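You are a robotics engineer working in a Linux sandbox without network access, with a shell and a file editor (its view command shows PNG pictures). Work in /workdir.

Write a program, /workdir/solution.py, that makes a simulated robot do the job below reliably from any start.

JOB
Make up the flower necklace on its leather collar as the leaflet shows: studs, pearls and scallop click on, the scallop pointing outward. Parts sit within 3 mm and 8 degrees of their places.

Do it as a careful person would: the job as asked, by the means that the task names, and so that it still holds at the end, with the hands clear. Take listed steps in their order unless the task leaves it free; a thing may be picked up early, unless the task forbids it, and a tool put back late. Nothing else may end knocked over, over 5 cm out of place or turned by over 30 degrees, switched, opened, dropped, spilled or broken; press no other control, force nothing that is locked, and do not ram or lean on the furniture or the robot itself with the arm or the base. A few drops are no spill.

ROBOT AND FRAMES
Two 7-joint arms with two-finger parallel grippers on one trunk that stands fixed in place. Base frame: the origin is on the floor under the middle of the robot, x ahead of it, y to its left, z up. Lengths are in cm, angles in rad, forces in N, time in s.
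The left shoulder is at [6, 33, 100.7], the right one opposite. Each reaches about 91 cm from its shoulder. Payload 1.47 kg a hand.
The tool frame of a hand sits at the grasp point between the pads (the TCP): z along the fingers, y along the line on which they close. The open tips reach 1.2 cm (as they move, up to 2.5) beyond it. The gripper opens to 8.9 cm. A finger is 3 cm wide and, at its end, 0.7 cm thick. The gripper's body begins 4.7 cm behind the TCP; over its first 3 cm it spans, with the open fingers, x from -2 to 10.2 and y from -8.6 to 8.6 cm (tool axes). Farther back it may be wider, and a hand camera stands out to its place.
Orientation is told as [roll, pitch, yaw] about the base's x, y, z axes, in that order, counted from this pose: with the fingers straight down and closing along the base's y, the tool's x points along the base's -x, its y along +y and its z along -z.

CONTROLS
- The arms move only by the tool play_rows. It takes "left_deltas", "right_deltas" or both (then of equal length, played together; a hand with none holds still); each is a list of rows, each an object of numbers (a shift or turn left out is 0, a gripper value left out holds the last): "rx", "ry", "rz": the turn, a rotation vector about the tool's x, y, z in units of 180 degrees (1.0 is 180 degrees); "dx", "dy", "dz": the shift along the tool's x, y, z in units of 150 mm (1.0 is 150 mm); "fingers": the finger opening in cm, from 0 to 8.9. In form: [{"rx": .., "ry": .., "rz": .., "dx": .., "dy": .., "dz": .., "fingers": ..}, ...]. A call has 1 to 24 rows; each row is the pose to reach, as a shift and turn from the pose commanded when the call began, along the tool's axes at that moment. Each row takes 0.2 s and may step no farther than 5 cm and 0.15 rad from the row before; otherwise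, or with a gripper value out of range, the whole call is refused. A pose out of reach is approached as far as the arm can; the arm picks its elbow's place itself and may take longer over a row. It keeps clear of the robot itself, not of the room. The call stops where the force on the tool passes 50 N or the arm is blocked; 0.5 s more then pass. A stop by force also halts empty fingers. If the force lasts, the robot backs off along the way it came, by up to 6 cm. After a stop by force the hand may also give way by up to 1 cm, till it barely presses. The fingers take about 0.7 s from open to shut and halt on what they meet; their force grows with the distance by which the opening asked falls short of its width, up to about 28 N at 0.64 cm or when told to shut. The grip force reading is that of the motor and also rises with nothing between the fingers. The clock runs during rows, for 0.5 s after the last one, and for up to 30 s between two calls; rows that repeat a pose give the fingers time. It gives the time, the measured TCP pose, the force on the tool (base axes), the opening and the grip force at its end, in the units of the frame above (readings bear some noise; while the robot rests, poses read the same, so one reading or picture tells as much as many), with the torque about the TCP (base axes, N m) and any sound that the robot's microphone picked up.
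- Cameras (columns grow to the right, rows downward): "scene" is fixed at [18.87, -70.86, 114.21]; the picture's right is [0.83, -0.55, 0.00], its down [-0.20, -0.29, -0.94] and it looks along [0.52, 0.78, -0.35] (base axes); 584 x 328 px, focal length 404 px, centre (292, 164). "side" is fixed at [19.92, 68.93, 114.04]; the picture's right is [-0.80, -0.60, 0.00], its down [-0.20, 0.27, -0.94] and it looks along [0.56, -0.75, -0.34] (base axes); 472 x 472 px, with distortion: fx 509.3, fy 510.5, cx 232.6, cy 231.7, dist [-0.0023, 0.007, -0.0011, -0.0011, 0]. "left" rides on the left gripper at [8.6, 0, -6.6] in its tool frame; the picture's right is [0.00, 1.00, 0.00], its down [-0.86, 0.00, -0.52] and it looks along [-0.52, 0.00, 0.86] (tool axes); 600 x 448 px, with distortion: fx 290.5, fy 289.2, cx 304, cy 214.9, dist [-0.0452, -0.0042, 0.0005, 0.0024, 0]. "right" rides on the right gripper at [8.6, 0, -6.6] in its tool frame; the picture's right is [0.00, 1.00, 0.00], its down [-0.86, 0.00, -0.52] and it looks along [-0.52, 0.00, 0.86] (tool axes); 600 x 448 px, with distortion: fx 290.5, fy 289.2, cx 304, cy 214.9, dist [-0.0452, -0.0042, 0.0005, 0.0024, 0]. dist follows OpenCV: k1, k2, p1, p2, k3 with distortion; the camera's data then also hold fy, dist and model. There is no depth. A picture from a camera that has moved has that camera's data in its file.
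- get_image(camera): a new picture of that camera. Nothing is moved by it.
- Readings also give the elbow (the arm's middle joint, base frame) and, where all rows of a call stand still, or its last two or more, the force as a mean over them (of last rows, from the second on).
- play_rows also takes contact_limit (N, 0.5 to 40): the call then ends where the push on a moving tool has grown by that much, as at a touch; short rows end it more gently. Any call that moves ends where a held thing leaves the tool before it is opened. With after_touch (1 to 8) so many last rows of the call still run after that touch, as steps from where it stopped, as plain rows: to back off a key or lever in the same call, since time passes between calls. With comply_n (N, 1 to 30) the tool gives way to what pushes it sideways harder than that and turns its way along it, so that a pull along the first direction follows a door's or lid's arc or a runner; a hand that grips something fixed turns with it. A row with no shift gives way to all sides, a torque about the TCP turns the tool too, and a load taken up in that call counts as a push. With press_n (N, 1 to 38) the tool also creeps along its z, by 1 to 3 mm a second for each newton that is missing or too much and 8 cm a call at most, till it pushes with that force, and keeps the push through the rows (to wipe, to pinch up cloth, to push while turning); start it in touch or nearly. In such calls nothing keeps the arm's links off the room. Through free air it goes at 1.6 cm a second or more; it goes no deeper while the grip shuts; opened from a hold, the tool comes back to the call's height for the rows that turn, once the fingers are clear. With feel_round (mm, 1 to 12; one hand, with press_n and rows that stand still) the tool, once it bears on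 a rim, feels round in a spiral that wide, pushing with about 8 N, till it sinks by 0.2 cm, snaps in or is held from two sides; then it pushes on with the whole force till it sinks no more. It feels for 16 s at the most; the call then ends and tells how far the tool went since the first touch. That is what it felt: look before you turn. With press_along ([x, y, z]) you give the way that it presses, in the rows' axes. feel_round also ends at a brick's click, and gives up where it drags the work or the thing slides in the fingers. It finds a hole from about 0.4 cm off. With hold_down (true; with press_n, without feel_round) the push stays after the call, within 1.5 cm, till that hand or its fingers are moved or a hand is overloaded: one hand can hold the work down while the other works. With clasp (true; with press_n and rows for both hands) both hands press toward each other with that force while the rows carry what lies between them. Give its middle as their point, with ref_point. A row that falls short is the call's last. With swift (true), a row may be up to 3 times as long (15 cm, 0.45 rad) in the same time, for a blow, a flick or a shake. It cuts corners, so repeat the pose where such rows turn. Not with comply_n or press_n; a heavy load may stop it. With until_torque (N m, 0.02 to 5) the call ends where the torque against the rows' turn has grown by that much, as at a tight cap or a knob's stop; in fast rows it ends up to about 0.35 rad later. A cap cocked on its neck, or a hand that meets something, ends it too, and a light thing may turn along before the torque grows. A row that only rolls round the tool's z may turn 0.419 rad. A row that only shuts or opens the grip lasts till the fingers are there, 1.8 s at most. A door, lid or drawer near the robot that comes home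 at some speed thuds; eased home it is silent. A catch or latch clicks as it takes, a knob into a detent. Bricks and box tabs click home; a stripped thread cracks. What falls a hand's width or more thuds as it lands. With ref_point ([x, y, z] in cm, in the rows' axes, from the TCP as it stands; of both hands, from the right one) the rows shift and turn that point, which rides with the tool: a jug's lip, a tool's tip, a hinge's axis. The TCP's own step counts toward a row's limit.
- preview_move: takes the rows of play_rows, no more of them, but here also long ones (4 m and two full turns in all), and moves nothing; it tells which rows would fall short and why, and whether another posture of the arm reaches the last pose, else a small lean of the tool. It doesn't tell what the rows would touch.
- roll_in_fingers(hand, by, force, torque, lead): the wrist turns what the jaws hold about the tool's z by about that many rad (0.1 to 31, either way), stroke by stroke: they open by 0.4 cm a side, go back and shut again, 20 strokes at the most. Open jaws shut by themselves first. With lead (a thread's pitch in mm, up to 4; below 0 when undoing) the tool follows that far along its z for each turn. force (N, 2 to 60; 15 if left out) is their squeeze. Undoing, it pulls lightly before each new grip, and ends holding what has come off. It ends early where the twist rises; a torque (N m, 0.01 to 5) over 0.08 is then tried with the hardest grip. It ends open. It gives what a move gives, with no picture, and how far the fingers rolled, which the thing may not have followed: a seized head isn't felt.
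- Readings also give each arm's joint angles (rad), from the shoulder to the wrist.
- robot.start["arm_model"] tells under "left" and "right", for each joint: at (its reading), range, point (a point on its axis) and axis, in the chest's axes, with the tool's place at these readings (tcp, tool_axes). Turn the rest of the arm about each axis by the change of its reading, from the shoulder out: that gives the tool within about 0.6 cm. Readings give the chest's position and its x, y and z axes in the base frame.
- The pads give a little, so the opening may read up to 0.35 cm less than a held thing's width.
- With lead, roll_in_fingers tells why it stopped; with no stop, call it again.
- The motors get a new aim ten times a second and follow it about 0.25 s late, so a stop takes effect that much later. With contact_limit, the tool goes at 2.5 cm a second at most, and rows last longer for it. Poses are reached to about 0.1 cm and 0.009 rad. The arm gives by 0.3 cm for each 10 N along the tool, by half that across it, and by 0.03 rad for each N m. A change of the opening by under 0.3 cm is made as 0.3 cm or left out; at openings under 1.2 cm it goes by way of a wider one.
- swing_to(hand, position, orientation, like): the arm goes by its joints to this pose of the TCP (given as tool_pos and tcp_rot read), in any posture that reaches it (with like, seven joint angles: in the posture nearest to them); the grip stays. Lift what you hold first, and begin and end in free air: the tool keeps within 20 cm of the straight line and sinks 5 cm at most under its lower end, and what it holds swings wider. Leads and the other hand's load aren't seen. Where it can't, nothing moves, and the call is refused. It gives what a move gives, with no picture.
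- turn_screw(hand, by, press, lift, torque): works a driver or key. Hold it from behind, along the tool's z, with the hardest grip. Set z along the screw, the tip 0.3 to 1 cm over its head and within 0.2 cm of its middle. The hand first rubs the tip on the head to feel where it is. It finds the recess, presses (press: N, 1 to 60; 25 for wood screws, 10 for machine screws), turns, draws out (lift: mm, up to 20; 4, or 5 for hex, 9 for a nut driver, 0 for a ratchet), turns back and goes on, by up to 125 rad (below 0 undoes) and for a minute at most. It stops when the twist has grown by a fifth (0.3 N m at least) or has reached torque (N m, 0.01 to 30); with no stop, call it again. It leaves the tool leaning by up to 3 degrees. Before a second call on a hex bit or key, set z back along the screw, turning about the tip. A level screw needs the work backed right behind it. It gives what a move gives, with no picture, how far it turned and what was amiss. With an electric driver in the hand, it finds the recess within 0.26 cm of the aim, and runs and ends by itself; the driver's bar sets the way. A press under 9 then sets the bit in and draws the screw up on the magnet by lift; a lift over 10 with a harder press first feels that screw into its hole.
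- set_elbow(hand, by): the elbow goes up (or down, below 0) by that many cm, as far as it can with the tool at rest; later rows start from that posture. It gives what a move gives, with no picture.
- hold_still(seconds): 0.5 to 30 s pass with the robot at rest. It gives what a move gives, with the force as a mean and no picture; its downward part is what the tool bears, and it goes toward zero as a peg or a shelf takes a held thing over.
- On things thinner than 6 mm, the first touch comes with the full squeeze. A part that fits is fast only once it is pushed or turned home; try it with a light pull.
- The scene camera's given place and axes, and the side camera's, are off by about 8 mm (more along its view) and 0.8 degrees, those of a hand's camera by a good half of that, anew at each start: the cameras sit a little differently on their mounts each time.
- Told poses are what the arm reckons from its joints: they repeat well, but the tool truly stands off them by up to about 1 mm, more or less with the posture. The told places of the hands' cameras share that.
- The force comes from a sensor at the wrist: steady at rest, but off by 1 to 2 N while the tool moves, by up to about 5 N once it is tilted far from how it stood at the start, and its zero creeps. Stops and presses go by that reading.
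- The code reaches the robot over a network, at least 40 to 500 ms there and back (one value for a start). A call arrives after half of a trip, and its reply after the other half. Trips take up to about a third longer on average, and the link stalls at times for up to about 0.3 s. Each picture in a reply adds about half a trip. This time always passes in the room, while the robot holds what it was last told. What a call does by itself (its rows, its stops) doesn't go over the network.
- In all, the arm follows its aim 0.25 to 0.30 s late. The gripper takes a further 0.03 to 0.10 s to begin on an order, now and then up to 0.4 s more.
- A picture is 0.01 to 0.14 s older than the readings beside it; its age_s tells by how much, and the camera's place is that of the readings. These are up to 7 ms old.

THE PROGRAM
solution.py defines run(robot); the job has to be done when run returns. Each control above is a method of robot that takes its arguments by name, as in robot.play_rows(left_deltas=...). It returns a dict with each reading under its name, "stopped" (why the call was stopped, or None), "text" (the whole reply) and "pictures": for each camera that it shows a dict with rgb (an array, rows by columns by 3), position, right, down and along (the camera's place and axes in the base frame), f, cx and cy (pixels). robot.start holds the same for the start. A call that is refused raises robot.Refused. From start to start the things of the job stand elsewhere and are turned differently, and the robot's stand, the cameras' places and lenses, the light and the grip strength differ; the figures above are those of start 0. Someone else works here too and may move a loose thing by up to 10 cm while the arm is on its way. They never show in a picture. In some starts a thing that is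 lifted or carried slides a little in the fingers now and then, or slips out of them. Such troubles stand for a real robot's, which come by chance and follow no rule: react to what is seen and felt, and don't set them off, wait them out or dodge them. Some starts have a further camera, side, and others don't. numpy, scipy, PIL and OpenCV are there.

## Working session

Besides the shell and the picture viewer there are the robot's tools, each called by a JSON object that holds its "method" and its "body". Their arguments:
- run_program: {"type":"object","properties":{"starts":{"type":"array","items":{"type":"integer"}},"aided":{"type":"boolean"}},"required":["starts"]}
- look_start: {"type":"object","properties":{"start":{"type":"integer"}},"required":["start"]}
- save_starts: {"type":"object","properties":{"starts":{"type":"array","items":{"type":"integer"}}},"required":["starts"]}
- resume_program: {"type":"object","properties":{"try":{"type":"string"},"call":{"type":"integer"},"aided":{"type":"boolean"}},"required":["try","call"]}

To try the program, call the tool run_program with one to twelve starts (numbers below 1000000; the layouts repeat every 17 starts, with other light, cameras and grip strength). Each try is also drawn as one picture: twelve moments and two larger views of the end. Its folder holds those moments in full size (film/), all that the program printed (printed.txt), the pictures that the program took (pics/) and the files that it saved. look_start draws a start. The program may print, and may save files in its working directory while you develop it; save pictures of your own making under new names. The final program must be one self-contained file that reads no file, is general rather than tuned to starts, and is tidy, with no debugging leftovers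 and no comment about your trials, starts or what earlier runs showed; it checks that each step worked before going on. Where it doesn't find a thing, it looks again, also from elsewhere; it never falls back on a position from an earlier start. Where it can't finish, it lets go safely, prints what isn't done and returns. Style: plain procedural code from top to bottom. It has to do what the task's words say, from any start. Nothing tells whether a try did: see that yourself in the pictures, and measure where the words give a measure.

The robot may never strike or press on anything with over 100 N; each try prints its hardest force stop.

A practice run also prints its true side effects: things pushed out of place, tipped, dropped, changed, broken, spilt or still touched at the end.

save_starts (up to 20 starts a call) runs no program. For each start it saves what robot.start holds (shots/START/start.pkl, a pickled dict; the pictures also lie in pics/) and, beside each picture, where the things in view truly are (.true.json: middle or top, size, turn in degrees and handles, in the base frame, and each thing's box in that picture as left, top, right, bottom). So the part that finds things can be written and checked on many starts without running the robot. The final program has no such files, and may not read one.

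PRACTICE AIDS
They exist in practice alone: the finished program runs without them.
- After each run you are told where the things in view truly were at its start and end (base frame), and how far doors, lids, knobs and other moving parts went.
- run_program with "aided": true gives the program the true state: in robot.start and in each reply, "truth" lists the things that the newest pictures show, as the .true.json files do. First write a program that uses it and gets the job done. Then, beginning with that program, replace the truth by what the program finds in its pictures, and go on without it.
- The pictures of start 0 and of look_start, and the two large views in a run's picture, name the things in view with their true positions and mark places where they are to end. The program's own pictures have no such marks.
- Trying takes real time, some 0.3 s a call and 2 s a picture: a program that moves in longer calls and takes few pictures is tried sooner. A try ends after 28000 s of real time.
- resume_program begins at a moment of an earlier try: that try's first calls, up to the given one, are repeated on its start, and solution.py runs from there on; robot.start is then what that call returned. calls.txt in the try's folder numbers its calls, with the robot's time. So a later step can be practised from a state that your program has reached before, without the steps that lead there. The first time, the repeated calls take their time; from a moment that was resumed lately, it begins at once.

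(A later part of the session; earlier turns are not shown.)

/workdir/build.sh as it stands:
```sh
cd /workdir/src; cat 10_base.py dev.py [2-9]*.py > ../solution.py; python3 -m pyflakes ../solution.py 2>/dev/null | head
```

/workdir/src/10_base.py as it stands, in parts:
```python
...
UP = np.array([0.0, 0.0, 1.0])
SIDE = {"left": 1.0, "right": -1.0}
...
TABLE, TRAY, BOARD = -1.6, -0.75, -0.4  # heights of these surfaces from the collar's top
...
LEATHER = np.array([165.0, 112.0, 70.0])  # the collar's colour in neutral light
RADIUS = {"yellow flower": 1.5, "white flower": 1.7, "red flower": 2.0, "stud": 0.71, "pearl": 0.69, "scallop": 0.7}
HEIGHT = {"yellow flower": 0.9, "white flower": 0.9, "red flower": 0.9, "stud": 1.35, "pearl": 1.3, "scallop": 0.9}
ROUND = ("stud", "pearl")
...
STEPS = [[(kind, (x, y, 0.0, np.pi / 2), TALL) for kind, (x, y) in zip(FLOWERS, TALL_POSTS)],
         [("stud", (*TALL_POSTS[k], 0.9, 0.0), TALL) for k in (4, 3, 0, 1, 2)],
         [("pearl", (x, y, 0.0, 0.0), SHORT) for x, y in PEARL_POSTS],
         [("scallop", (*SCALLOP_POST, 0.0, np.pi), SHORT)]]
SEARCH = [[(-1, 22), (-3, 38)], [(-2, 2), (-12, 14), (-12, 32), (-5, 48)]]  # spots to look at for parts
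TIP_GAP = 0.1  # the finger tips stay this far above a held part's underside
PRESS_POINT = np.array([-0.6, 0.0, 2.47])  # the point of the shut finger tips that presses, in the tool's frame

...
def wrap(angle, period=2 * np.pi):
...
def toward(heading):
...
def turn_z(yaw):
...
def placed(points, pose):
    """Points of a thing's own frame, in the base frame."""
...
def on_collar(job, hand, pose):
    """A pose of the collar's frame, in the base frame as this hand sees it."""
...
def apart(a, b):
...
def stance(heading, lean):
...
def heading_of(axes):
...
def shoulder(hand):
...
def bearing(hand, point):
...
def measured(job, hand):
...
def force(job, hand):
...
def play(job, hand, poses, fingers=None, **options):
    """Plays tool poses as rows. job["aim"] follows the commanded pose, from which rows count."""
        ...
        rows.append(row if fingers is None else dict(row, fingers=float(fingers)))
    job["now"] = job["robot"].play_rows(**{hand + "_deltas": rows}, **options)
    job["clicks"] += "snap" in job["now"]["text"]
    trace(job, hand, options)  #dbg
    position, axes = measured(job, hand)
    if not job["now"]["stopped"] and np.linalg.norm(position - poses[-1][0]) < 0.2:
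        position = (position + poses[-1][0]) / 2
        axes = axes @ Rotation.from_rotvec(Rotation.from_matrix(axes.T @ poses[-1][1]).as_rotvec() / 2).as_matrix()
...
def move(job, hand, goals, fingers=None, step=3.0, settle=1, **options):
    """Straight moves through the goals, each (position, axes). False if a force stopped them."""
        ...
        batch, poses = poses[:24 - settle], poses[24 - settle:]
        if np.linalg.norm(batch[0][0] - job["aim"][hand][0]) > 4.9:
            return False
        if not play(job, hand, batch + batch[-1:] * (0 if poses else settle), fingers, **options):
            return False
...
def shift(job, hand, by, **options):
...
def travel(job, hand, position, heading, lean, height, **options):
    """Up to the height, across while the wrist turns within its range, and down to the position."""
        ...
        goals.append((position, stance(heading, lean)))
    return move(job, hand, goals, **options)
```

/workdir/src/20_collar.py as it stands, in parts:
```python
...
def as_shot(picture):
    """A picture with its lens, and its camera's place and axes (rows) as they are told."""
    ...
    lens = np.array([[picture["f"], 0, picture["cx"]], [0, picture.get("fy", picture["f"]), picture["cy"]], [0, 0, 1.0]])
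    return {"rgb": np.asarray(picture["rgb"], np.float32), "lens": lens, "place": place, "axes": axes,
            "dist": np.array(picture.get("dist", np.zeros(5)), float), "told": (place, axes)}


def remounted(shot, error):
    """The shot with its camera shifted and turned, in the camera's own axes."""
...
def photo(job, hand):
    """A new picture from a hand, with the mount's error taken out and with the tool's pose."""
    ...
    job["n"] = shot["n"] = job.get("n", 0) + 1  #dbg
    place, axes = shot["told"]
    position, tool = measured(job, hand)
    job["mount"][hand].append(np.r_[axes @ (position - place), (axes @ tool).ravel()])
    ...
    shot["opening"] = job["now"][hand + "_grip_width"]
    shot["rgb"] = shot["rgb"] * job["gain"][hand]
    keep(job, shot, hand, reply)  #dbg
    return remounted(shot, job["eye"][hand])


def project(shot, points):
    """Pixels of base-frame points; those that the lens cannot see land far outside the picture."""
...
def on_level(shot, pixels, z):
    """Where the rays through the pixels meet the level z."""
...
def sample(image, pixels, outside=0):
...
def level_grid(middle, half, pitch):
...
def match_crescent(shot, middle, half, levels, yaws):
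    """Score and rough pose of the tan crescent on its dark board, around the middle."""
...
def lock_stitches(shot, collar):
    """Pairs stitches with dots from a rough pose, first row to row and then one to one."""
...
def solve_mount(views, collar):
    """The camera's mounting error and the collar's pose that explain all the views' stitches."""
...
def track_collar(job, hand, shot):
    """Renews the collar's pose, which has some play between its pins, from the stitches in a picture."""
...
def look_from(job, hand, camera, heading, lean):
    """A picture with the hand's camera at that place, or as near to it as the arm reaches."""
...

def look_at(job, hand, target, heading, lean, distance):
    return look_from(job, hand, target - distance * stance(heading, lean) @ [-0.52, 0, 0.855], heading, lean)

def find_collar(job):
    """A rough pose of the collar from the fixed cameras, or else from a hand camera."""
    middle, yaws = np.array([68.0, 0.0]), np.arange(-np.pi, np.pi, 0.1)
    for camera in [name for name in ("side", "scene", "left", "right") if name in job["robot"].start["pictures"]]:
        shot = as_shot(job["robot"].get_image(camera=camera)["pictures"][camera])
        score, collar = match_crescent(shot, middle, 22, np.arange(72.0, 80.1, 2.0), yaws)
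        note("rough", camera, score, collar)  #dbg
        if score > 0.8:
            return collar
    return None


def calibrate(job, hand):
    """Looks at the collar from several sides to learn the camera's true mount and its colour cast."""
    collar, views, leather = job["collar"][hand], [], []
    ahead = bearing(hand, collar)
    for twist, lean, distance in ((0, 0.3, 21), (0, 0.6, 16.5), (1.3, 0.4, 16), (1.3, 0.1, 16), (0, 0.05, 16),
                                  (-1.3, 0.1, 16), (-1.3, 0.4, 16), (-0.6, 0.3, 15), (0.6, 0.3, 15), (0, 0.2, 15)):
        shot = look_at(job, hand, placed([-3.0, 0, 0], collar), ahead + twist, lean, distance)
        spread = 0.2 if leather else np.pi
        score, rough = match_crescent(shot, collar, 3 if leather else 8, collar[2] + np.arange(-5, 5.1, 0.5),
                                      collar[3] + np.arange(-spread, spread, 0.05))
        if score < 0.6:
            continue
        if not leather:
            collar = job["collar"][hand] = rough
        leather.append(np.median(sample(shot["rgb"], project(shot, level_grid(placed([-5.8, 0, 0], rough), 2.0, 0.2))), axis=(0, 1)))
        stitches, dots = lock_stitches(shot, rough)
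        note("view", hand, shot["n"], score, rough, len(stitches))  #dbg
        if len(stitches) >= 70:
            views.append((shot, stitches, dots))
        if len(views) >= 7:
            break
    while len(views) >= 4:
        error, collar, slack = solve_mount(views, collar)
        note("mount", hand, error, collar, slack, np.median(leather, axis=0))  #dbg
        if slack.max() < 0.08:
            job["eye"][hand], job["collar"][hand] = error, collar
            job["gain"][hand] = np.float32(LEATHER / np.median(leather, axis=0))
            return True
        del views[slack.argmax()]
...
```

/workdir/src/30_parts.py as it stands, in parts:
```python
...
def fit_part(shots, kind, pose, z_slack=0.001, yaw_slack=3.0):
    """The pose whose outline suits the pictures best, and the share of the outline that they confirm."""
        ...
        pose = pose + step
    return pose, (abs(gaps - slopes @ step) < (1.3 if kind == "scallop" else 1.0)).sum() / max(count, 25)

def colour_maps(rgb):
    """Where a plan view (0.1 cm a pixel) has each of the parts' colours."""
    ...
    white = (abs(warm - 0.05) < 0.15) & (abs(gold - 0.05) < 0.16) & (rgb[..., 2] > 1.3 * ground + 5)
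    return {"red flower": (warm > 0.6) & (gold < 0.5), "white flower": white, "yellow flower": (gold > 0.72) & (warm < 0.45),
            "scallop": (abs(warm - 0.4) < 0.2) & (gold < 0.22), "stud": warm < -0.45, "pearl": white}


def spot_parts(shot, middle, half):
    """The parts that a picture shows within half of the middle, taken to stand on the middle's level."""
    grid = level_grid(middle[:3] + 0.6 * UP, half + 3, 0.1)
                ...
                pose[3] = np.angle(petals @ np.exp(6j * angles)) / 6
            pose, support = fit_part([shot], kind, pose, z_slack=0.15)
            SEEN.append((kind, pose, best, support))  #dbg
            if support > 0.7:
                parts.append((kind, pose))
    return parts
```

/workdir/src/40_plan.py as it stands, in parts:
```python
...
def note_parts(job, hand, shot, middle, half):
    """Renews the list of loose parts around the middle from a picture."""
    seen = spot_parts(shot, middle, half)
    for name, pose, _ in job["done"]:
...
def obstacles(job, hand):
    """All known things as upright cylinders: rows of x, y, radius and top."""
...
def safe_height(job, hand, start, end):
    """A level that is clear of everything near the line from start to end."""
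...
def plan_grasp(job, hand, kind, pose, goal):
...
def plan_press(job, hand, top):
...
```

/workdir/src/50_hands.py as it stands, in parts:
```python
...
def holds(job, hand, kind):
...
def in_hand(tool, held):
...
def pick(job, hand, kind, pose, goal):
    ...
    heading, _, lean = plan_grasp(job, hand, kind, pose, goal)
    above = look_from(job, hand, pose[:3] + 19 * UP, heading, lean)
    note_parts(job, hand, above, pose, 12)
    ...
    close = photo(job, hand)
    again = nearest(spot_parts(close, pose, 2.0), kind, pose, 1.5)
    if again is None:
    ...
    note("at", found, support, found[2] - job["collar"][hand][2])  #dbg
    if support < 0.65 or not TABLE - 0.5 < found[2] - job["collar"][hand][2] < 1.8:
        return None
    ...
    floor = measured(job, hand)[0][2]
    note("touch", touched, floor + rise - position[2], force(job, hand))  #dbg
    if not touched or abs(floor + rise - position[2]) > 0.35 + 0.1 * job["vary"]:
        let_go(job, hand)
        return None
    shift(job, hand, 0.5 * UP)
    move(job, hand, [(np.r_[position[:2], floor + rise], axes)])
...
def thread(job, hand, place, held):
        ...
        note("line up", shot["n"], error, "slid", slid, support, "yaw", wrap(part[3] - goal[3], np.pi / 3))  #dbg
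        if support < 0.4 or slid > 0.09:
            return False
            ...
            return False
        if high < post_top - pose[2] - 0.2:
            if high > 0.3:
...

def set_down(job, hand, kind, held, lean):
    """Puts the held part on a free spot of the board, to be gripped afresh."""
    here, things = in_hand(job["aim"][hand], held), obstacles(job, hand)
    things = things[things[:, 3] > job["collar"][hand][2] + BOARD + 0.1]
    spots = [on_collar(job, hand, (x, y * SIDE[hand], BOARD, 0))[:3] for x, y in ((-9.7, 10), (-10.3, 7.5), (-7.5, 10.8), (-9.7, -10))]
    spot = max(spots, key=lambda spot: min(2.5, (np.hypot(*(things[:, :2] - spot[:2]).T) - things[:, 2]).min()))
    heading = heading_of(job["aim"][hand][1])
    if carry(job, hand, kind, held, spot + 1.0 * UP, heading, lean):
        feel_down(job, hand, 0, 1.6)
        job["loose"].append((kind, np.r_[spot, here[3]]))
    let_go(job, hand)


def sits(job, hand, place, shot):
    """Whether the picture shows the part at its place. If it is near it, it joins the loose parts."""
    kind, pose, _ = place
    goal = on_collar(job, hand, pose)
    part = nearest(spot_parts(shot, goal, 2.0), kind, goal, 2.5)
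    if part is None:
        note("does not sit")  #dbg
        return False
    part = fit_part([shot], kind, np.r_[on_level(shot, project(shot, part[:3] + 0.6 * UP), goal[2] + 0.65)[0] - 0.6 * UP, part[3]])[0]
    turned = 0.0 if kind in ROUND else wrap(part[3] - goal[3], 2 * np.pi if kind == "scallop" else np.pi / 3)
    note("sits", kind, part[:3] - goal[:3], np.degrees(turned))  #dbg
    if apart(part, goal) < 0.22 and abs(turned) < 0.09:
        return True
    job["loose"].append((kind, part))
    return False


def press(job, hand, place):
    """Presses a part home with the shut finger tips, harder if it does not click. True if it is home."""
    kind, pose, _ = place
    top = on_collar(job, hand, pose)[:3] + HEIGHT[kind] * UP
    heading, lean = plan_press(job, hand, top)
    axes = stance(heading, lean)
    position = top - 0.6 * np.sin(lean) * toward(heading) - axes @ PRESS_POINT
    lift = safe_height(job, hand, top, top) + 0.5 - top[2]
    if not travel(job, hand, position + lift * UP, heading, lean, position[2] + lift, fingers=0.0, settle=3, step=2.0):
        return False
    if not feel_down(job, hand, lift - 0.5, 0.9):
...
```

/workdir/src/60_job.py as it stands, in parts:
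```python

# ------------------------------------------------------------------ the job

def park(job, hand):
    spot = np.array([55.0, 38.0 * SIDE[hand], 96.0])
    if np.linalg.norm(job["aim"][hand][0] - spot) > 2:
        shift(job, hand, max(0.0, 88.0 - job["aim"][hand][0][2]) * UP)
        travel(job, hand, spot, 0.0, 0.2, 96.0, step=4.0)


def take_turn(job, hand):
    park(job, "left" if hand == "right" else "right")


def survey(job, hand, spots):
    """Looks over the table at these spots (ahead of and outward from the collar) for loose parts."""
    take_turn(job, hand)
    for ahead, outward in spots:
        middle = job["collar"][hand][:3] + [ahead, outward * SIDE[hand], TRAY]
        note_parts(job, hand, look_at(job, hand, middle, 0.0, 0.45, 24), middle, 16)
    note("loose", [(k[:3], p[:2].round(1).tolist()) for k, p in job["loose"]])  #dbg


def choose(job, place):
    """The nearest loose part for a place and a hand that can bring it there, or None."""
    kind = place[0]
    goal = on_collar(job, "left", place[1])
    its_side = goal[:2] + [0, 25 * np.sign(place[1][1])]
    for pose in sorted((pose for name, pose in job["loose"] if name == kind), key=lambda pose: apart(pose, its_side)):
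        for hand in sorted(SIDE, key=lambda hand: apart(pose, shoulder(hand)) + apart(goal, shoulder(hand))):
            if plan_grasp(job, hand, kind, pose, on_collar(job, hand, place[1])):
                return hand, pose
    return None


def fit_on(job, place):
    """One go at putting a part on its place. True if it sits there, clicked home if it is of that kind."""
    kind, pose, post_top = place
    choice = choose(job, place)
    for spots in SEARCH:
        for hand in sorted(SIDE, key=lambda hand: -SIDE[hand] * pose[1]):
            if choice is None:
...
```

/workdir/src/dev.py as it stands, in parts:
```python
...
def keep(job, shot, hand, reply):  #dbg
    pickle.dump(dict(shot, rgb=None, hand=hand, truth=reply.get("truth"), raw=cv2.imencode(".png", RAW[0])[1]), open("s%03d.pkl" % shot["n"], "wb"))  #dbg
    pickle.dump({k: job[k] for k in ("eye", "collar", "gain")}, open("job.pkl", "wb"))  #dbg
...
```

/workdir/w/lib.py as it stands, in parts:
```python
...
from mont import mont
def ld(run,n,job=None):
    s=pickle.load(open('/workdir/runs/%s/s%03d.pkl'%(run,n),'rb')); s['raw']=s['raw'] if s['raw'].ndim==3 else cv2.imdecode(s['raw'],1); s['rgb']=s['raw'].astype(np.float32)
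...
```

```bash
cd /workdir/src; rm -f t_data.py; mkdir -p ../w/bak1; cp *.py ../w/bak1/; python3 - <<'E'
import re
def sub(f,a,b,n=1):
    s=open(f).read(); assert s.count(a)>=1,(f,a); assert n!=1 or s.count(a)==1,(f,a,s.count(a)); open(f,'w').write(s.replace(a,b))
# ---- base
sub('10_base.py','''SEARCH = [[(-1, 22), (-3, 38)], [(-2, 2), (-12, 14), (-12, 32), (-5, 48)]]  # spots to look at for parts
''','''# Spots to look at for parts (ahead of and outward from the collar): first the trays, then all around.
SEARCH = [[(-1, 22), (-3, 38)], [(-2, 2), (-13, 10), (-13, 30), (-5, 48), (8, 33), (8, 15)]]
ATTEMPTS = 9
''')
sub('10_base.py','''    job["now"] = job["robot"].play_rows(**{hand + "_deltas": rows}, **options)
''','''    try:
        job["now"] = job["robot"].play_rows(**{hand + "_deltas": rows}, **options)
    except job["robot"].Refused:
        note("REFUSED", rows[:2])  #dbg
        return False
''')
sub('10_base.py','''        if np.linalg.norm(batch[0][0] - job["aim"][hand][0]) > 4.9:
            return False
''','')
# ---- collar
sub('20_collar.py','''    return {"rgb": np.asarray(picture["rgb"], np.float32), "lens": lens, "place": place, "axes": axes,
            "dist": np.array(picture.get("dist", np.zeros(5)), float), "told": (place, axes)}
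''','''    rgb = np.asarray(picture["rgb"], np.float32)
    return {"raw": rgb, "rgb": rgb, "lens": lens, "dist": np.array(picture.get("dist", np.zeros(5)), float),
            "place": place, "axes": axes}


def balanced(shot, gain):
    """The shot without its colour cast. A channel that is burnt out counts as the brightest one."""
    rgb = shot["raw"] * np.float32(gain)
    return dict(shot, rgb=np.where(shot["raw"] > 245, rgb.max(axis=2, keepdims=True), rgb))
''')
sub('20_collar.py','''    place, axes = shot["told"]
''','''    place, axes = shot["place"], shot["axes"]
''')
sub('20_collar.py','''    shot["rgb"] = shot["rgb"] * job["gain"][hand]
    keep(job, shot, hand, reply)  #dbg
    return remounted(shot, job["eye"][hand])
''','''    keep(job, shot, hand, reply)  #dbg
    return remounted(balanced(shot, job["gain"][hand]), job["eye"][hand])
''')
s=open('20_collar.py').read()
s=s[:s.index('def find_collar')]+'''def find_collar(job):
    """A rough pose of the collar from the fixed cameras, or else from a hand over the table; or None."""
    best = (0.6, None)
    for camera in [name for name in ("side", "scene", "right", "left") if name in job["robot"].start["pictures"]]:
        if camera in SIDE:
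            travel(job, camera, np.array([58.0, 14.0 * SIDE[camera], 98.0]), 0.0, 0.55, 98.0)
        shot = as_shot(job["robot"].get_image(camera=camera)["pictures"][camera])
        found = match_crescent(shot, (68.0, 0.0), 22, np.arange(72.0, 80.1, 2.0), np.arange(-np.pi, np.pi, 0.1))
        note("rough", camera, *found)  #dbg
        best = max(best, found, key=lambda match: match[0])
        if camera in SIDE:
            park(job, camera)
        if best[0] > 0.8:
            break
    return best[1]


def calibrate(job, hand, nearer):
    """Looks at the collar from several sides to learn the camera's true mount and its colour cast."""
    collar, views, leather = job["collar"][hand], [], []
    ahead = bearing(hand, collar)
    for twist, lean, distance in ((0, 0.3, 21), (0, 0.6, 16.5), (1.3, 0.4, 16), (1.3, 0.1, 16), (0, 0.05, 16),
                                  (-1.3, 0.1, 16), (-1.3, 0.4, 16), (-0.6, 0.3, 15), (0.6, 0.3, 15), (0, 0.2, 15)):
        shot = look_at(job, hand, placed([-3.0, 0, 0], collar), ahead + twist, lean, distance - nearer)
        spread = 0.2 if leather else np.pi
        score, rough = match_crescent(shot, collar, 3 if leather else 8, collar[2] + np.arange(-5, 5.1, 0.5),
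                                      collar[3] + np.arange(-spread, spread, 0.05))
        if score < 0.6:
            continue
        if not leather:
            collar = job["collar"][hand] = rough
        patch = project(shot, level_grid(placed([-5.8, 0, 0], rough), 2.0, 0.2))
        leather.append(np.median(sample(shot["raw"], patch), axis=(0, 1)))
        job["gain"][hand] = LEATHER / np.maximum(np.median(leather, axis=0), 1)
        stitches, dots = lock_stitches(balanced(shot, job["gain"][hand]), rough)
        note("view", hand, shot["n"], score, rough, len(stitches))  #dbg
        if len(stitches) >= 70:
            views.append((shot, stitches, dots))
        if len(views) >= 7:
            break
    while len(views) >= 4:
        error, collar, slack = solve_mount(views, collar)
        note("mount", hand, error, collar, slack, np.median(leather, axis=0))  #dbg
        if slack.max() < 0.08:
            job["eye"][hand], job["collar"][hand] = error, collar
            return True
        del views[slack.argmax()]
    return False
'''
open('20_collar.py','w').write(s)
sub('10_base.py','''    return move(job, hand, goals, **options)
''','''    return move(job, hand, goals, **options)


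def park(job, hand):
    """Takes a hand up and to its own side, clear of the work and of the other hand."""
    spot = np.array([55.0, 38.0 * SIDE[hand], 96.0])
    if np.linalg.norm(job["aim"][hand][0] - spot) > 2:
        shift(job, hand, max(0.0, 88.0 - job["aim"][hand][0][2]) * UP)
        travel(job, hand, spot, 0.0, 0.2, 96.0, step=4.0)


def take_turn(job, hand):
    park(job, "left" if hand == "right" else "right")
''')
# ---- parts
sub('30_parts.py','''def spot_parts(shot, middle, half):
    """The parts that a picture shows within half of the middle, taken to stand on the middle's level."""''',
'''def spot_parts(shot, middle, half, least):
    """The parts within half of the middle, about on its level, of whose outline the picture confirms that share."""''')
sub('30_parts.py','if support > 0.7:','if support > least:')
sub('30_parts.py','''(abs(warm - 0.4) < 0.2) & (gold < 0.22)''','''(abs(warm - 0.37) < 0.23) & (gold < 0.22)''')
sub('30_parts.py','''(1.3 if kind == "scallop" else 1.0)''','''(1.5 if kind == "scallop" else 1.0)''')
sub('40_plan.py','seen = spot_parts(shot, middle, half)','seen = spot_parts(shot, middle, half, 0.68)')
sub('dev.py','rgb=None, hand','rgb=None, hand')
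E
sed -i 's/^def ld(run,n,job=None):/def ld(run,n,job=None,cast=None):/; s/    if job: s=remounted.*/    s["raw"]=s["rgb"]\n    if cast is not None: s["raw"]=np.clip(s["raw"]*np.float32(cast),0,255).round()\n    if job: s=balanced(remounted(s,job["eye"][s["hand"]]),job["gain"][s["hand"]]\/np.array(cast if cast is not None else 1.))/' ../w/lib.py
cd ../w; cat > ev1.py <<'E'
from held import *
import sys,collections
# wide and close looks: scores and supports of true and false detections
casts={'none':None,'orange':(1.45,.87,.6),'blue':(.6,.9,1.5),'green':(.7,1.35,.7),'dark':(.4,.4,.4),'bright':(1.4,1.4,1.4)}
for name in sys.argv[1:]:
    cast=casts[name]; T=collections.defaultdict(list); F=[]; miss=collections.Counter(); C=collections.defaultdict(list)
    for run in (R12[1:] if cast is None else ['012_start11','012_start15','012_start16']):
        job=ldjob(run)
        for c in cases(run):
            n=c['ups'][0]-3
            for m,half,D in ((n,12,T),(n+1,2,C)):
                s=ld(run,m,job,cast); SEEN.clear(); spot_parts(s,c['at'],half,.7)
                own=[x for x in SEEN if x[0]==c['kind'] and apart(x[1],c['at'])<.5]
                if own: D[c['kind']].append(own[0][2:])
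                else: miss[(run[-2:],c['kind'],half)]+=1
                for k,p,b,sup in SEEN:
                    if k=='scallop': ok=True if not s['truth'] else all(apart(p,t['centre'])>2 for t in s['truth'])
                    else: ok=any(apart(project(s,p[:3]+.6*UP),project(s,np.array(t['centre'])))<10 and abs(t['size'][0]-2*RADIUS[k])<.12 and (k not in ROUND or k in t['name']) for t in s['truth'])
                    if not ok and sup>.5: F.append((run[-2:],m,k,p[:2].round().tolist(),round(b,2),round(float(sup),2)))
    print('==',name,dict(miss))
    for k in T: print('  ',k,len(T[k]),'wide',np.min(T[k],axis=0),np.median(T[k],axis=0),'close',np.min(C[k],axis=0),np.median(C[k],axis=0))
    print('  false',len(F),sorted(F,key=lambda f:-f[-1])[:8])
E
(python3 ev1.py none > e1.txt &  python3 ev1.py orange blue > e2.txt; wait); cat e1.txt e2.txt
```

```text
== none {}
   yellow flower 11 wide [0.94 0.77] [0.95 0.8 ] close [0.88 0.99] [0.96 1.  ]
   white flower 11 wide [0.84 0.76] [0.9 0.8] close [0.73 1.  ] [0.85 1.  ]
   red flower 6 wide [0.98 0.72] [0.98 0.79] close [0.96 0.99] [0.98 0.99]
   stud 28 wide [0.93 0.94] [0.94 1.  ] close [0.91 0.66] [0.94 1.  ]
   pearl 33 wide [0.91 1.  ] [0.93 1.  ] close [0.88 1.  ] [0.93 1.  ]
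   scallop 6 wide [0.91 0.94] [0.92 0.98] close [0.7 0.6] [0.75 0.64]
  false 1 [('13', 74, 'pearl', [65.0, -40.0], 0.55, 0.58)]
== orange {('11', 'scallop', 12): 1}
   yellow flower 6 wide [0.94 0.8 ] [0.95 0.81] close [0.88 0.99] [0.95 1.  ]
   white flower 6 wide [0.85 0.76] [0.9  0.83] close [0.73 1.  ] [0.85 1.  ]
   red flower 3 wide [0.78 0.77] [0.91 0.79] close [0.89 0.99] [0.95 0.99]
   stud 15 wide [0.93 0.98] [0.94 1.  ] close [0.91 1.  ] [0.94 1.  ]
   pearl 18 wide [0.91 1.  ] [0.92 1.  ] close [0.88 1.  ] [0.94 1.  ]
   scallop 3 wide [0.63 0.94] [0.9  0.99] close [0.69 0.6 ] [0.75 0.69]
  false 1 [('15', 48, 'pearl', [73.0, -43.0], 0.55, 0.56)]
== blue {}
   yellow flower 6 wide [0.94 0.79] [0.95 0.82] close [0.88 0.99] [0.96 1.  ]
   white flower 6 wide [0.85 0.76] [0.9  0.82] close [0.73 1.  ] [0.85 1.  ]
   red flower 3 wide [0.98 0.78] [0.98 0.79] close [0.96 0.99] [0.98 0.99]
   stud 15 wide [0.93 0.98] [0.94 1.  ] close [0.91 0.99] [0.94 1.  ]
   pearl 18 wide [0.91 1.  ] [0.92 1.  ] close [0.88 1.  ] [0.94 1.  ]
   scallop 4 wide [0.91 0.94] [0.92 0.98] close [0.7  0.61] [0.74 0.67]
  false 0 []
```

```bash
cd /workdir/w; cat > v2.py <<'E'
from held import *
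ims=[]
for run in R12:
    job=ldjob(run)
    for c in cases(run):
        if c['kind']!='scallop': continue
        s=ld(run,c['ups'][0]-2,job); SEEN.clear(); spot_parts(s,c['at'],2,.7)
        own=[x for x in SEEN if x[0]=='scallop']
        print(run,[(x[1]-c['at'],round(x[2],2),round(x[3],2)) for x in own])
        grid=level_grid(c['at'][:3]+.6*UP,5,.1); rgb=sample(s['rgb'],project(s,grid)); m=colour_maps(rgb)
        im=u8(rgb).copy(); im[m['scallop']]//=np.uint8([1,2,1]); ims.append(crop(s,(230,230,380,380),2,[x[:2] for x in own])); ims.append(cv2.resize(im[::-1,::-1],(300,300)))
mont(ims,6)
E
python3 v2.py
```

```text
011_start0 [(array([ 0.  , -0.02, -0.02,  0.08]), 0.79, np.float64(0.69))]
012_start11 [(array([-0.01, -0.  , -0.  , -0.19]), 0.7, np.float64(0.63))]
012_start12 [(array([-0.01, -0.  , -0.03, -0.11]), 0.78, np.float64(0.65)), (array([-0.44, -0.32,  0.01, -5.49]), 0.57, np.float64(0.28))]
012_start14 [(array([ 0.01, -0.01,  0.05,  0.18]), 0.75, np.float64(0.62))]
012_start15 [(array([-0.03,  0.  , -0.06, -0.  ]), 0.78, np.float64(0.93))]
012_start15 [(array([-0.02, -0.  , -0.04, -6.19]), 0.76, np.float64(0.71))]
012_start16 [(array([-0.  , -0.01,  0.  ,  0.26]), 0.72, np.float64(0.6))]
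```

View /workdir/w/a.png

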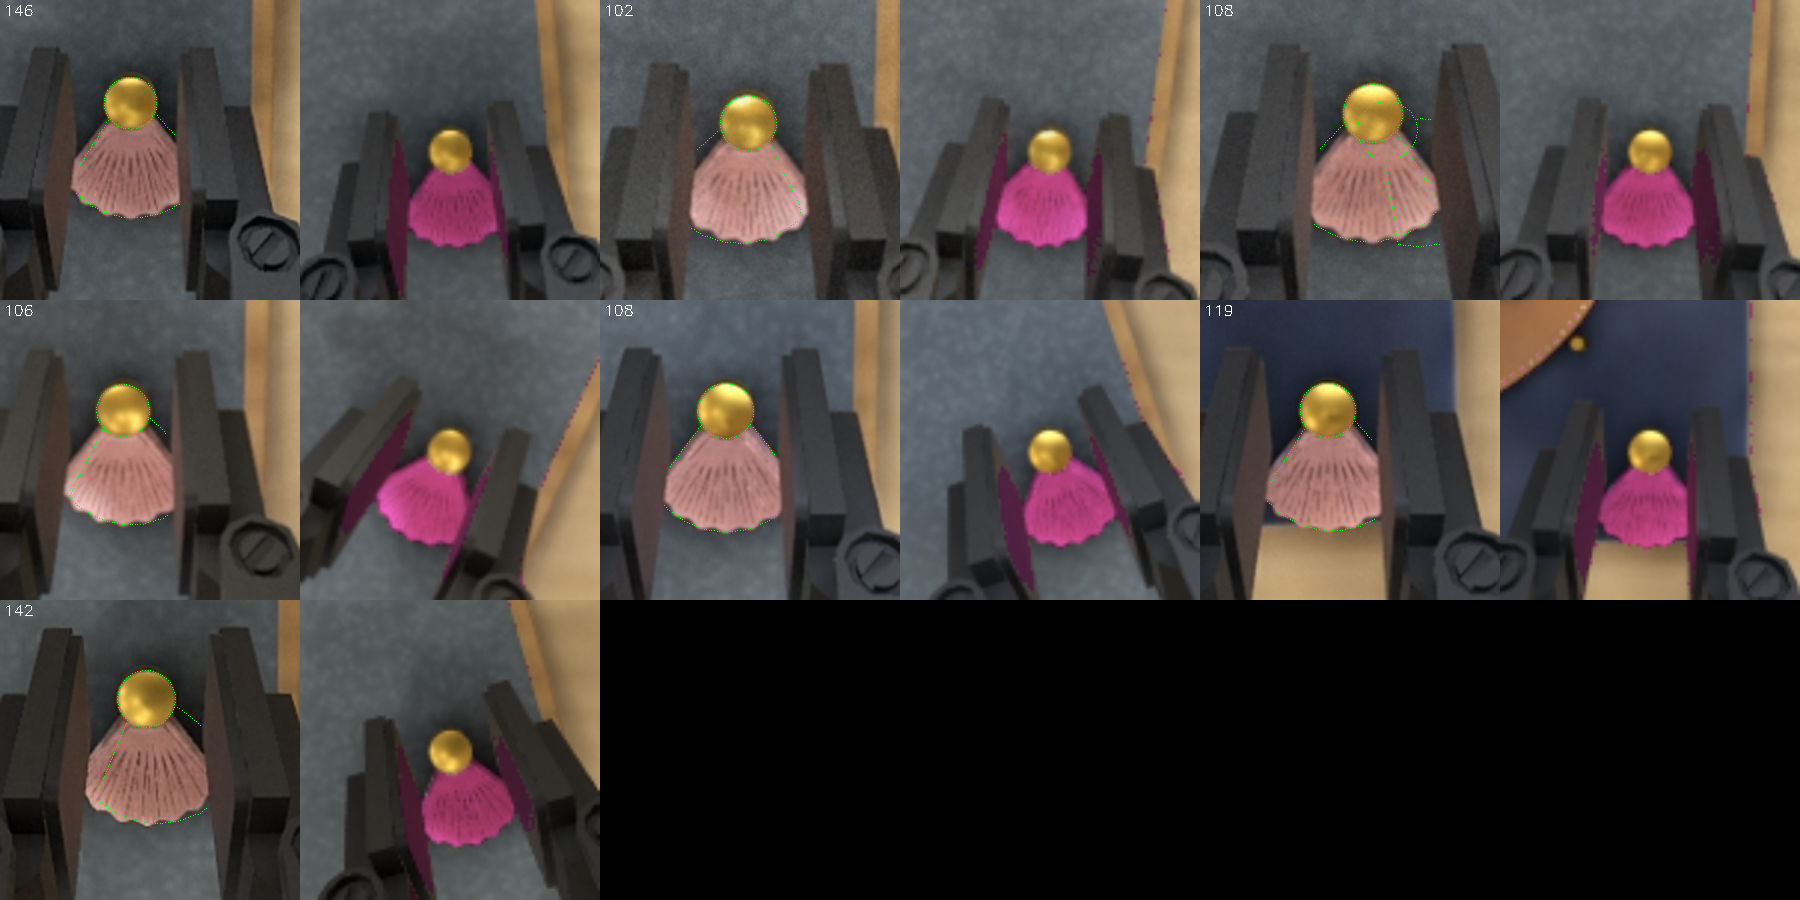

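```bash
cd /workdir/src; cat > ../w/ed.py <<'E'
def sub(f,a,b):
    f='/workdir/src/'+f; s=open(f).read(); assert s.count(a)==1,(f,a,s.count(a)); open(f,'w').write(s.replace(a,b))
def between(f,a,b,new):
    f='/workdir/src/'+f; s=open(f).read(); i=s.index(a); j=s.index(b,i) if b else len(s); open(f,'w').write(s[:i]+new+s[j:])
E
cd ../w; python3 - <<'E'
from ed import *
between('30_parts.py','    return {"red flower"','def spot_parts','''    pink = (abs(warm - 0.37) < 0.23) & (gold < 0.22) & (rgb[..., 0] > 85)
    return {"red flower": (warm > 0.6) & (gold < 0.5), "white flower": white, "yellow flower": (gold > 0.72) & (warm < 0.45),
            "scallop": pink, "stud": warm < -0.45, "pearl": white}


''')
sub('30_parts.py','''            pose, support = fit_part([shot], kind, pose, z_slack=0.15)
''','''            pose, support = fit_part([shot], kind, pose, z_slack=0.15)
            if kind == "scallop":  # its ribs can pass for its sides
                fits = [fit_part([shot], kind, pose + [0, 0, 0, turn], z_slack=0.15) for turn in (0, -0.12, 0.12, -0.24, 0.24)]
                pose, support = max(fits, key=lambda fit: fit[1])
''')
sub('40_plan.py','half, 0.68)','half, 0.63)')
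E
python3 v2.py; (python3 ev1.py dark green > e1.txt &  python3 ev1.py bright > e2.txt; wait); cat e1.txt e2.txt
```

```text
011_start0 [(array([-0.01, -0.02, -0.05, -0.01]), 0.97, np.float64(0.97))]
012_start11 [(array([-0.03,  0.  , -0.08,  0.  ]), 0.91, np.float64(0.95))]
012_start12 [(array([-0.01, -0.  , -0.02, -0.  ]), 0.88, np.float64(0.91))]
012_start14 [(array([ 0.  , -0.01,  0.02,  0.01]), 0.9, np.float64(0.95))]
012_start15 [(array([-0.03, -0.  , -0.08, -0.01]), 0.93, np.float64(0.95))]
012_start15 [(array([-0.03,  0.  , -0.08,  0.  ]), 0.94, np.float64(0.94))]
012_start16 [(array([-0.01, -0.01, -0.02,  0.  ]), 0.98, np.float64(0.93))]
== dark {}
   yellow flower 6 wide [0.94 0.77] [0.95 0.82] close [0.88 0.99] [0.96 1.  ]
   white flower 6 wide [0.84 0.77] [0.9  0.82] close [0.73 1.  ] [0.85 1.  ]
   red flower 3 wide [0.98 0.79] [0.98 0.79] close [0.96 0.99] [0.98 0.99]
   stud 15 wide [0.93 0.98] [0.94 1.  ] close [0.91 0.98] [0.94 1.  ]
   pearl 18 wide [0.91 1.  ] [0.93 1.  ] close [0.87 1.  ] [0.94 1.  ]
   scallop 4 wide [0.92 0.95] [0.93 1.  ] close [0.92 0.93] [0.94 0.94]
  false 0 []
== green {}
   yellow flower 6 wide [0.94 0.75] [0.95 0.81] close [0.92 0.99] [0.96 1.  ]
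   white flower 6 wide [0.84 0.77] [0.9  0.82] close [0.73 1.  ] [0.85 1.  ]
   red flower 3 wide [0.98 0.78] [0.98 0.79] close [0.96 0.99] [0.98 0.99]
   stud 15 wide [0.93 0.98] [0.94 1.  ] close [0.91 1.  ] [0.94 1.  ]
   pearl 18 wide [0.91 1.  ] [0.92 1.  ] close [0.88 1.  ] [0.94 1.  ]
   scallop 4 wide [0.92 0.94] [0.94 0.99] close [0.91 0.92] [0.94 0.94]
  false 0 []
== bright {('11', 'scallop', 12): 1}
   yellow flower 6 wide [0.85 0.78] [0.94 0.8 ] close [0.88 0.99] [0.94 1.  ]
   white flower 6 wide [0.84 0.73] [0.9  0.76] close [0.73 1.  ] [0.85 1.  ]
   red flower 3 wide [0.87 0.78] [0.93 0.79] close [0.91 0.99] [0.96 0.99]
   stud 15 wide [0.9  0.98] [0.94 1.  ] close [0.91 1.  ] [0.94 1.  ]
   pearl 18 wide [0.91 1.  ] [0.93 1.  ] close [0.88 1.  ] [0.94 1.  ]
   scallop 3 wide [0.82 0.94] [0.94 1.  ] close [0.89 0.92] [0.93 0.94]
  false 1 [('15', 48, 'pearl', [73.0, -43.0], 0.56, 0.56)]
```

```bash
cd /workdir/w; python3 - <<'E'
from held import *
for run in R12:
    job=ldjob(run)
    for c in cases(run):
        if c['kind']!='scallop': continue
        s=ld(run,c['ups'][0]-3,job)
        print(run,np.median(sample(s['raw'],project(s,level_grid(placed([1.9,0,.7],c['at']),.6,.1))),axis=(0,1)),job['gain'][s['hand']])
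out=[]
for d in sorted(os.listdir('/workdir/shots'),key=int):
    st=pickle.load(open('/workdir/shots/%s/start.pkl'%d,'rb'))
    for h in ('left','right'):
        s=as_shot(st['pictures'][h]); a=s['raw'].reshape(-1,3); t=np.log(a+5); m=(t[:,0]-t[:,2]>.35)&(t[:,0]-t[:,1]<.3)&(a[:,0]>80)
        if m.sum()>5000: out.append((np.median(a[m],axis=0)[1],d+h[0]))
out.sort(); print(out[:5],out[-8:],[o for o in out if o[1] in ('11r','16r','15r')])
E
```

```text
011_start0 [137.81  97.37  88.98] [1.41 1.41 1.44]
012_start11 [237.09 165.19 147.16] [0.99 1.02 1.08]
012_start12 [201.23 143.72 137.16] [1.12 1.11 1.07]
012_start14 [181.7  122.44 101.88] [1.08 1.13 1.25]
012_start15 [199.84 144.5  131.97] [1.13 1.15 1.22]
012_start15 [173.42 123.47 110.35] [1.13 1.15 1.22]
012_start16 [188.5  130.44 114.69] [1.   1.04 1.05]
[(np.float32(107.0), '1006l'), (np.float32(116.0), '17l'), (np.float32(118.0), '1137l'), (np.float32(118.0), '6l'), (np.float32(120.0), '1105l')] [(np.float32(175.0), '1110l'), (np.float32(176.0), '1150r'), (np.float32(176.0), '40009r'), (np.float32(180.0), '1125r'), (np.float32(180.0), '1133l'), (np.float32(183.0), '1106r'), (np.float32(185.0), '18r'), (np.float32(187.0), '88l')] [(np.float32(148.0), '16r'), (np.float32(158.0), '11r'), (np.float32(160.0), '15r')]
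```

```bash
cd /workdir/w; python3 - <<'E'
from ed import *
sub('20_collar.py','''def look_at(job''','''def look_down(job, hand, spot, heading=None, lean=0.45):
    return look_from(job, hand, spot[:3] + 19 * UP, bearing(hand, spot) if heading is None else heading, lean)


def look_at(job''')
sub('50_hands.py','above = look_from(job, hand, pose[:3] + 19 * UP, heading, lean)','above = look_down(job, hand, pose, heading, lean)')
sub('50_hands.py','spot_parts(close, pose, 2.0)','spot_parts(close, pose, 2.0, 0.5)')
sub('50_hands.py','if support < 0.65 or','if support < 0.6 or')
sub('50_hands.py','''    note("touch", touched, floor + rise - position[2], force(job, hand))  #dbg
    if not touched or abs(floor + rise - position[2]) > 0.35 + 0.1 * job["vary"]:
        let_go(job, hand)
        return None
''','''    higher = floor + rise + TOUCH_GIVE - position[2]  # what the touch says against the pictures
    note("touch", touched, higher, force(job, hand))  #dbg
    if not touched or abs(higher) > 0.3 + 0.05 * job["vary"]:
        let_go(job, hand)
        return None
    pose[2] += np.clip(0.6 * higher, -0.15, 0.15)
''')
sub('10_base.py','''PRESS_POINT =''','''TOUCH_GIVE = 0.14  # by this much the arm reads lower than it is after a light touch
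PRESS_POINT =''')
sub('50_hands.py','slid > 0.09','slid > 0.12')
sub('50_hands.py','if high < post_top - pose[2] - 0.2:','if high < post_top - pose[2] - (0.2 if "flower" in kind else 0.14):')
between('50_hands.py','def set_down',None,'''def set_down(job, hand, kind, held, lean):
    """Lowers the held part onto a free spot of the board, to be gripped afresh."""
    things = obstacles(job, hand)
    things = things[things[:, 3] > job["collar"][hand][2] + BOARD + 0.1]
    spots = [on_collar(job, hand, (x, y * SIDE[hand], BOARD, 0))[:3] for x, y in ((-9.7, 10), (-10.3, 7.5), (-7.5, 10.8), (-9.7, -10))]
    spot = max(spots, key=lambda spot: min(2.5, (np.hypot(*(things[:, :2] - spot[:2]).T) - things[:, 2]).min()))
    carry(job, hand, kind, held, spot + 1.0 * UP, heading_of(job["aim"][hand][1]), lean)
    if holds(job, hand, kind):
        feel_down(job, hand, min(in_hand(job["aim"][hand], held)[2] - spot[2] - 1.0, 4.0), 2.4)


def sits(job, hand, place, shot):
    """Whether the picture shows the part at its place, and turned as it should be."""
    kind, pose, _ = place
    track_collar(job, hand, shot)
    goal = on_collar(job, hand, pose)
    part = nearest(spot_parts(shot, goal, 2.0, 0.5), kind, goal, 1.0)
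    if part is None:
        note("does not sit")  #dbg
        return False
    part = fit_part([shot], kind, np.r_[on_level(shot, project(shot, part[:3] + 0.6 * UP), goal[2] + 0.65)[0] - 0.6 * UP, part[3]])[0]
    turned = 0.0 if kind in ROUND else wrap(part[3] - goal[3], 2 * np.pi if kind == "scallop" else np.pi / 3)
    note("sits", kind, part[:3] - goal[:3], np.degrees(turned))  #dbg
    return apart(part, goal) < 0.25 and abs(turned) < 0.09


def press(job, hand, place, limits):
    """Presses on a part with the shut finger tips, with one force after the other till it clicks."""
    kind, pose, _ = place
    top = on_collar(job, hand, pose)[:3] + HEIGHT[kind] * UP
    heading, lean = plan_press(job, hand, top)
    axes = stance(heading, lean)
    position = top - 0.6 * np.sin(lean) * toward(heading) - axes @ PRESS_POINT
    lift = safe_height(job, hand, top, top) + 0.5 - top[2]
    if (travel(job, hand, position + lift * UP, heading, lean, position[2] + lift, fingers=0.0, settle=3, step=2.0)
            and feel_down(job, hand, lift - 0.5, 1.0) and abs(measured(job, hand)[0][2] - position[2]) < 0.4):
        start = measured(job, hand)[0]  #dbg
        note("press", wrap(heading), lean, "touch", start[2] - position[2], force(job, hand))  #dbg
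        way = -UP - 0.26 * toward(bearing(hand, top))  # the outstretched arm gives upward and outward
        for limit in limits:
            aim = job["aim"][hand][0]
            rows = [(aim + way * depth, axes) for depth in np.linspace(0, 0.125 * limit, 21)[1:]]
            if play(job, hand, rows, **({"contact_limit": limit} if limit <= 40 else {})):
                shift(job, hand, -way * 0.125 * limit, step=0.5)
            note("pressed", job["clicks"], limit, force(job, hand) @ turn_z(bearing(hand, top)), (measured(job, hand)[0] - start) @ turn_z(bearing(hand, top)))  #dbg
            if job["clicks"]:
                break
    let_go(job, hand)
''')
open('/workdir/src/60_job.py','w').write('''

# ------------------------------------------------------------------ the job

def survey(job, hand, spots):
    """Looks over the table at these spots for loose parts."""
    take_turn(job, hand)
    for ahead, outward in spots:
        middle = job["collar"][hand][:3] + [ahead, outward * SIDE[hand], TRAY]
        note_parts(job, hand, look_at(job, hand, middle, 0.0, 0.45, 24), middle, 16)
    note("loose", [(k[:3], p[:2].round(1).tolist()) for k, p in job["loose"]])  #dbg


def misses(job, pose):
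    return sum(apart(pose, spot) < 1.0 for spot in job["missed"])


def choose(job, place):
    """A hand and a loose part that it can bring to the place, or None. A stray on the board goes first."""
    kind, target, _ = place
    goal, collar = on_collar(job, "left", target), job["collar"]["left"]
    its_side = goal[:2] + [0, 25 * np.sign(target[1])]
    poses = [pose for name, pose in job["loose"] if name == kind]
    for pose in sorted(poses, key=lambda pose: (misses(job, pose) // 3, apart(pose, collar) > 15, apart(pose, its_side))):
        for hand in sorted(SIDE, key=lambda hand: apart(pose, shoulder(hand)) + apart(goal, shoulder(hand))):
            if plan_grasp(job, hand, kind, pose, on_collar(job, hand, target)):
                return hand, pose
    return None


def find_part(job, place):
    """Like choose, but searches the table if no promising part is known."""
    for spots in SEARCH:
        for hand in sorted(SIDE, key=lambda hand: -SIDE[hand] * place[1][1]):
            choice = choose(job, place)
            if choice and misses(job, choice[1]) < 3:
                return choice
            survey(job, hand, spots)
    return choose(job, place)


def look_again(job, hand, place, spot):
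    """Looks down at where a part was let go. True if it sits at its place; else notes what lies there."""
    goal = on_collar(job, hand, place[1])
    middle = goal[:3] if apart(spot, goal) < 3 else np.r_[spot[:2], job["collar"][hand][2] + BOARD]
    shot = look_down(job, hand, middle)
    if apart(spot, goal) < 6 and sits(job, hand, place, shot):
        return True
    note_parts(job, hand, shot, middle, 12)
    return False


def put_on(job, hand, place, loose):
    """One go at bringing a loose part onto its post. True if it is then seen to sit there."""
    kind, pose, post_top = place
    take_turn(job, hand)
    grasp = pick(job, hand, kind, loose, on_collar(job, hand, pose))
    if grasp is None:
        job["missed"].append(loose.copy())
        return False
    held, heading, lean = grasp
    hover = on_collar(job, hand, (pose[0], pose[1], post_top + 0.45, 0))[:3]
    threaded = carry(job, hand, kind, held, hover, heading, lean) and thread(job, hand, place, held)
    if not threaded: note("TROUBLE", holds(job, hand, kind), job["now"]["stopped"], job["now"]["text"].split("chest axes")[-1][60:])  #dbg
    if not threaded and holds(job, hand, kind):
        set_down(job, hand, kind, held, lean)
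    spot = in_hand(job["aim"][hand], held)
    let_go(job, hand)
    return threaded and sits(job, hand, place, photo(job, hand)) or look_again(job, hand, place, spot)


def fit_on(job, place):
    """Puts a part on its place and, unless it is a flower, presses it home. False if it isn't on."""
    for attempt in range(ATTEMPTS):
        note("=====", place, attempt, job["now"]["clock"])  #dbg
        job["vary"], job["clicks"] = min(0.5 * attempt, 2.0), 0
        choice = find_part(job, place)
        if choice is None and attempt > 0:
            return False
        if choice and put_on(job, choice[0], place, choice[1]):
            break
    else:
        return False
    hand = choice[0]
    goal = on_collar(job, hand, place[1])
    job["loose"] = [(kind, pose) for kind, pose in job["loose"] if apart(pose, goal) > 1.0]
    job["done"].append(place)
    if "flower" in place[0]:
        return True
    for limits in ((26.0, 40.0), (40.0, 48.0), (48.0,)):
        press(job, hand, place, limits)
        if job["clicks"]:
            return True
        track_collar(job, hand, look_down(job, hand, goal))
    job["doubts"].append(f"the {describe(place)} is on its post, but was not heard to click")
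    return True


def amiss(job, places):
    """Those of the places whose parts a look from above does not show in place."""
    take_turn(job, "right")
    shot = look_down(job, "right", placed([-4.0, 0, -2.0], job["collar"]["right"]))
    return [place for place in places if not sits(job, "right", place, shot)
            and not look_again(job, "right", place, on_collar(job, "right", place[1]))]


def describe(place):
    return "{} at ({:.1f}, {:.1f}) on the collar".format(place[0], *place[1][:2])


def make_up(job):
    """Does the leaflet's steps in order, as far as they work."""
    for hand in ("right", "left"):
        park(job, hand)
    collar = find_collar(job)
    if collar is None:
        job["doubts"].append("the collar was not found")
        return
    job["collar"] = dict.fromkeys(SIDE, collar)
    for hand in ("right", "left"):
        take_turn(job, hand)
        if not (calibrate(job, hand, 0.0) or calibrate(job, hand, 2.0)):
            job["doubts"].append(f"the {hand} hand's camera does not see the collar well enough")
            return
        survey(job, hand, SEARCH[0])
    for _ in range(3):  # the flowers lie loose till the studs are on, so they are checked together
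        if not all(fit_on(job, place) for place in STEPS[0] if place not in job["done"]):
            return
        job["done"] = [place for place in STEPS[0] if place not in amiss(job, STEPS[0])]
        if len(job["done"]) == len(STEPS[0]):
            break
    clicking = sum(STEPS[1:], [])
    if len(job["done"]) == len(STEPS[0]) and all(fit_on(job, place) for place in clicking):
        job["doubts"] += [f"the {describe(place)} is not seen in place" for place in amiss(job, clicking)]


def run(robot):
    job = {"robot": robot, "now": robot.start, "dice": np.random.default_rng(0),
           "vary": 0.0,  # how far a repeated attempt may stray from the best grasp
           "clicks": 0,  # clicks heard since work on the present place began
           "eye": {hand: np.zeros(6) for hand in SIDE},  # each hand camera's mounting error,
           "gain": {hand: np.ones(3) for hand in SIDE},  # its colour correction,
           "mount": {hand: [] for hand in SIDE},  # and the tool's told pose in it
           "middle": dict.fromkeys(SIDE, 0.0),  # where along the tool's y the fingers centre a part
           "loose": [], "ledges": [], "missed": [], "done": [], "doubts": []}
    job["aim"] = {hand: measured(job, hand) for hand in SIDE}
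    make_up(job)
    for hand in SIDE:
        park(job, hand)
    undone = job["doubts"] + [f"the {describe(place)} is not on" for place in sum(STEPS, []) if place not in job["done"]]
    print("Not done: " + "; ".join(undone) + "." if undone else "The necklace is made up.")
''')
sub('60_job.py','''        job["done"] = [place for place in STEPS[0] if place not in amiss(job, STEPS[0])]
        if len(job["done"]) == len(STEPS[0]):
            break
''','''        job["done"] = []
        wrong = amiss(job, STEPS[0])
        job["done"] = [place for place in STEPS[0] if place not in wrong]
        if not wrong:
            break
''')
E
grep -n "def plan_press" -A10 ../src/40_plan.py; sh ../build.sh
```

```text
97:def plan_press(job, hand, top):
98-    """(heading, lean) for pressing on a part's top with the shut fingers, as upright as the arm's reach allows."""
99-    headings, best = bearing(hand, top) + np.arange(-9, 10) * 0.15, (-np.inf, (bearing(hand, top), 0.45))
100-    for lean in np.arange(0.02, 0.6, 0.05):
101-        merits = rate_stances(job, hand, top, PRESS_POINT, (0, 0), headings, lean) - 2 * lean
102-        if merits.max() > best[0]:
103-            best = (merits.max(), (headings[merits.argmax()], lean))
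104-    return best[1]
```

```bash
cd /workdir/w; python3 - <<'E'
from ed import *
between('60_job.py','def amiss','def describe','''def inspect(job, places):
    """Looks the places over from above, and strikes off those whose parts are not seen in place."""
    take_turn(job, "right")
    shot = look_down(job, "right", placed([-4.0, 0, -2.0], job["collar"]["right"]))
    for place in places:
        if not sits(job, "right", place, shot):
            job["done"].remove(place)
            if look_again(job, "right", place, on_collar(job, "right", place[1])):
                job["done"].append(place)


''')
between('60_job.py','    for _ in range(3):  # the flowers','def run(robot)','''    flowers, clicking = STEPS[0], sum(STEPS[1:], [])
    for _ in range(3):  # the flowers lie loose till the studs are on, so they are checked again together
        if not all(fit_on(job, place) for place in flowers if place not in job["done"]):
            return
        inspect(job, flowers)
        if len(job["done"]) == len(flowers):
            break
    else:
        return
    if all(fit_on(job, place) for place in clicking):
        inspect(job, clicking)


''')
sub('60_job.py','is not on" for','is not in place" for')
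sub('60_job.py','((26.0, 40.0), (40.0, 48.0), (48.0,))','((26.0, 40.0), (40.0, 50.0), (50.0,))')
sub('50_hands.py','''            if play(job, hand, rows, **({"contact_limit": limit} if limit <= 40 else {})):
''','''            if play(job, hand, rows, **({"contact_limit": limit} if limit < 50 else {})):  # at 50 N any call stops
''')
E
sh ../build.sh
```

```text
(no output)
```

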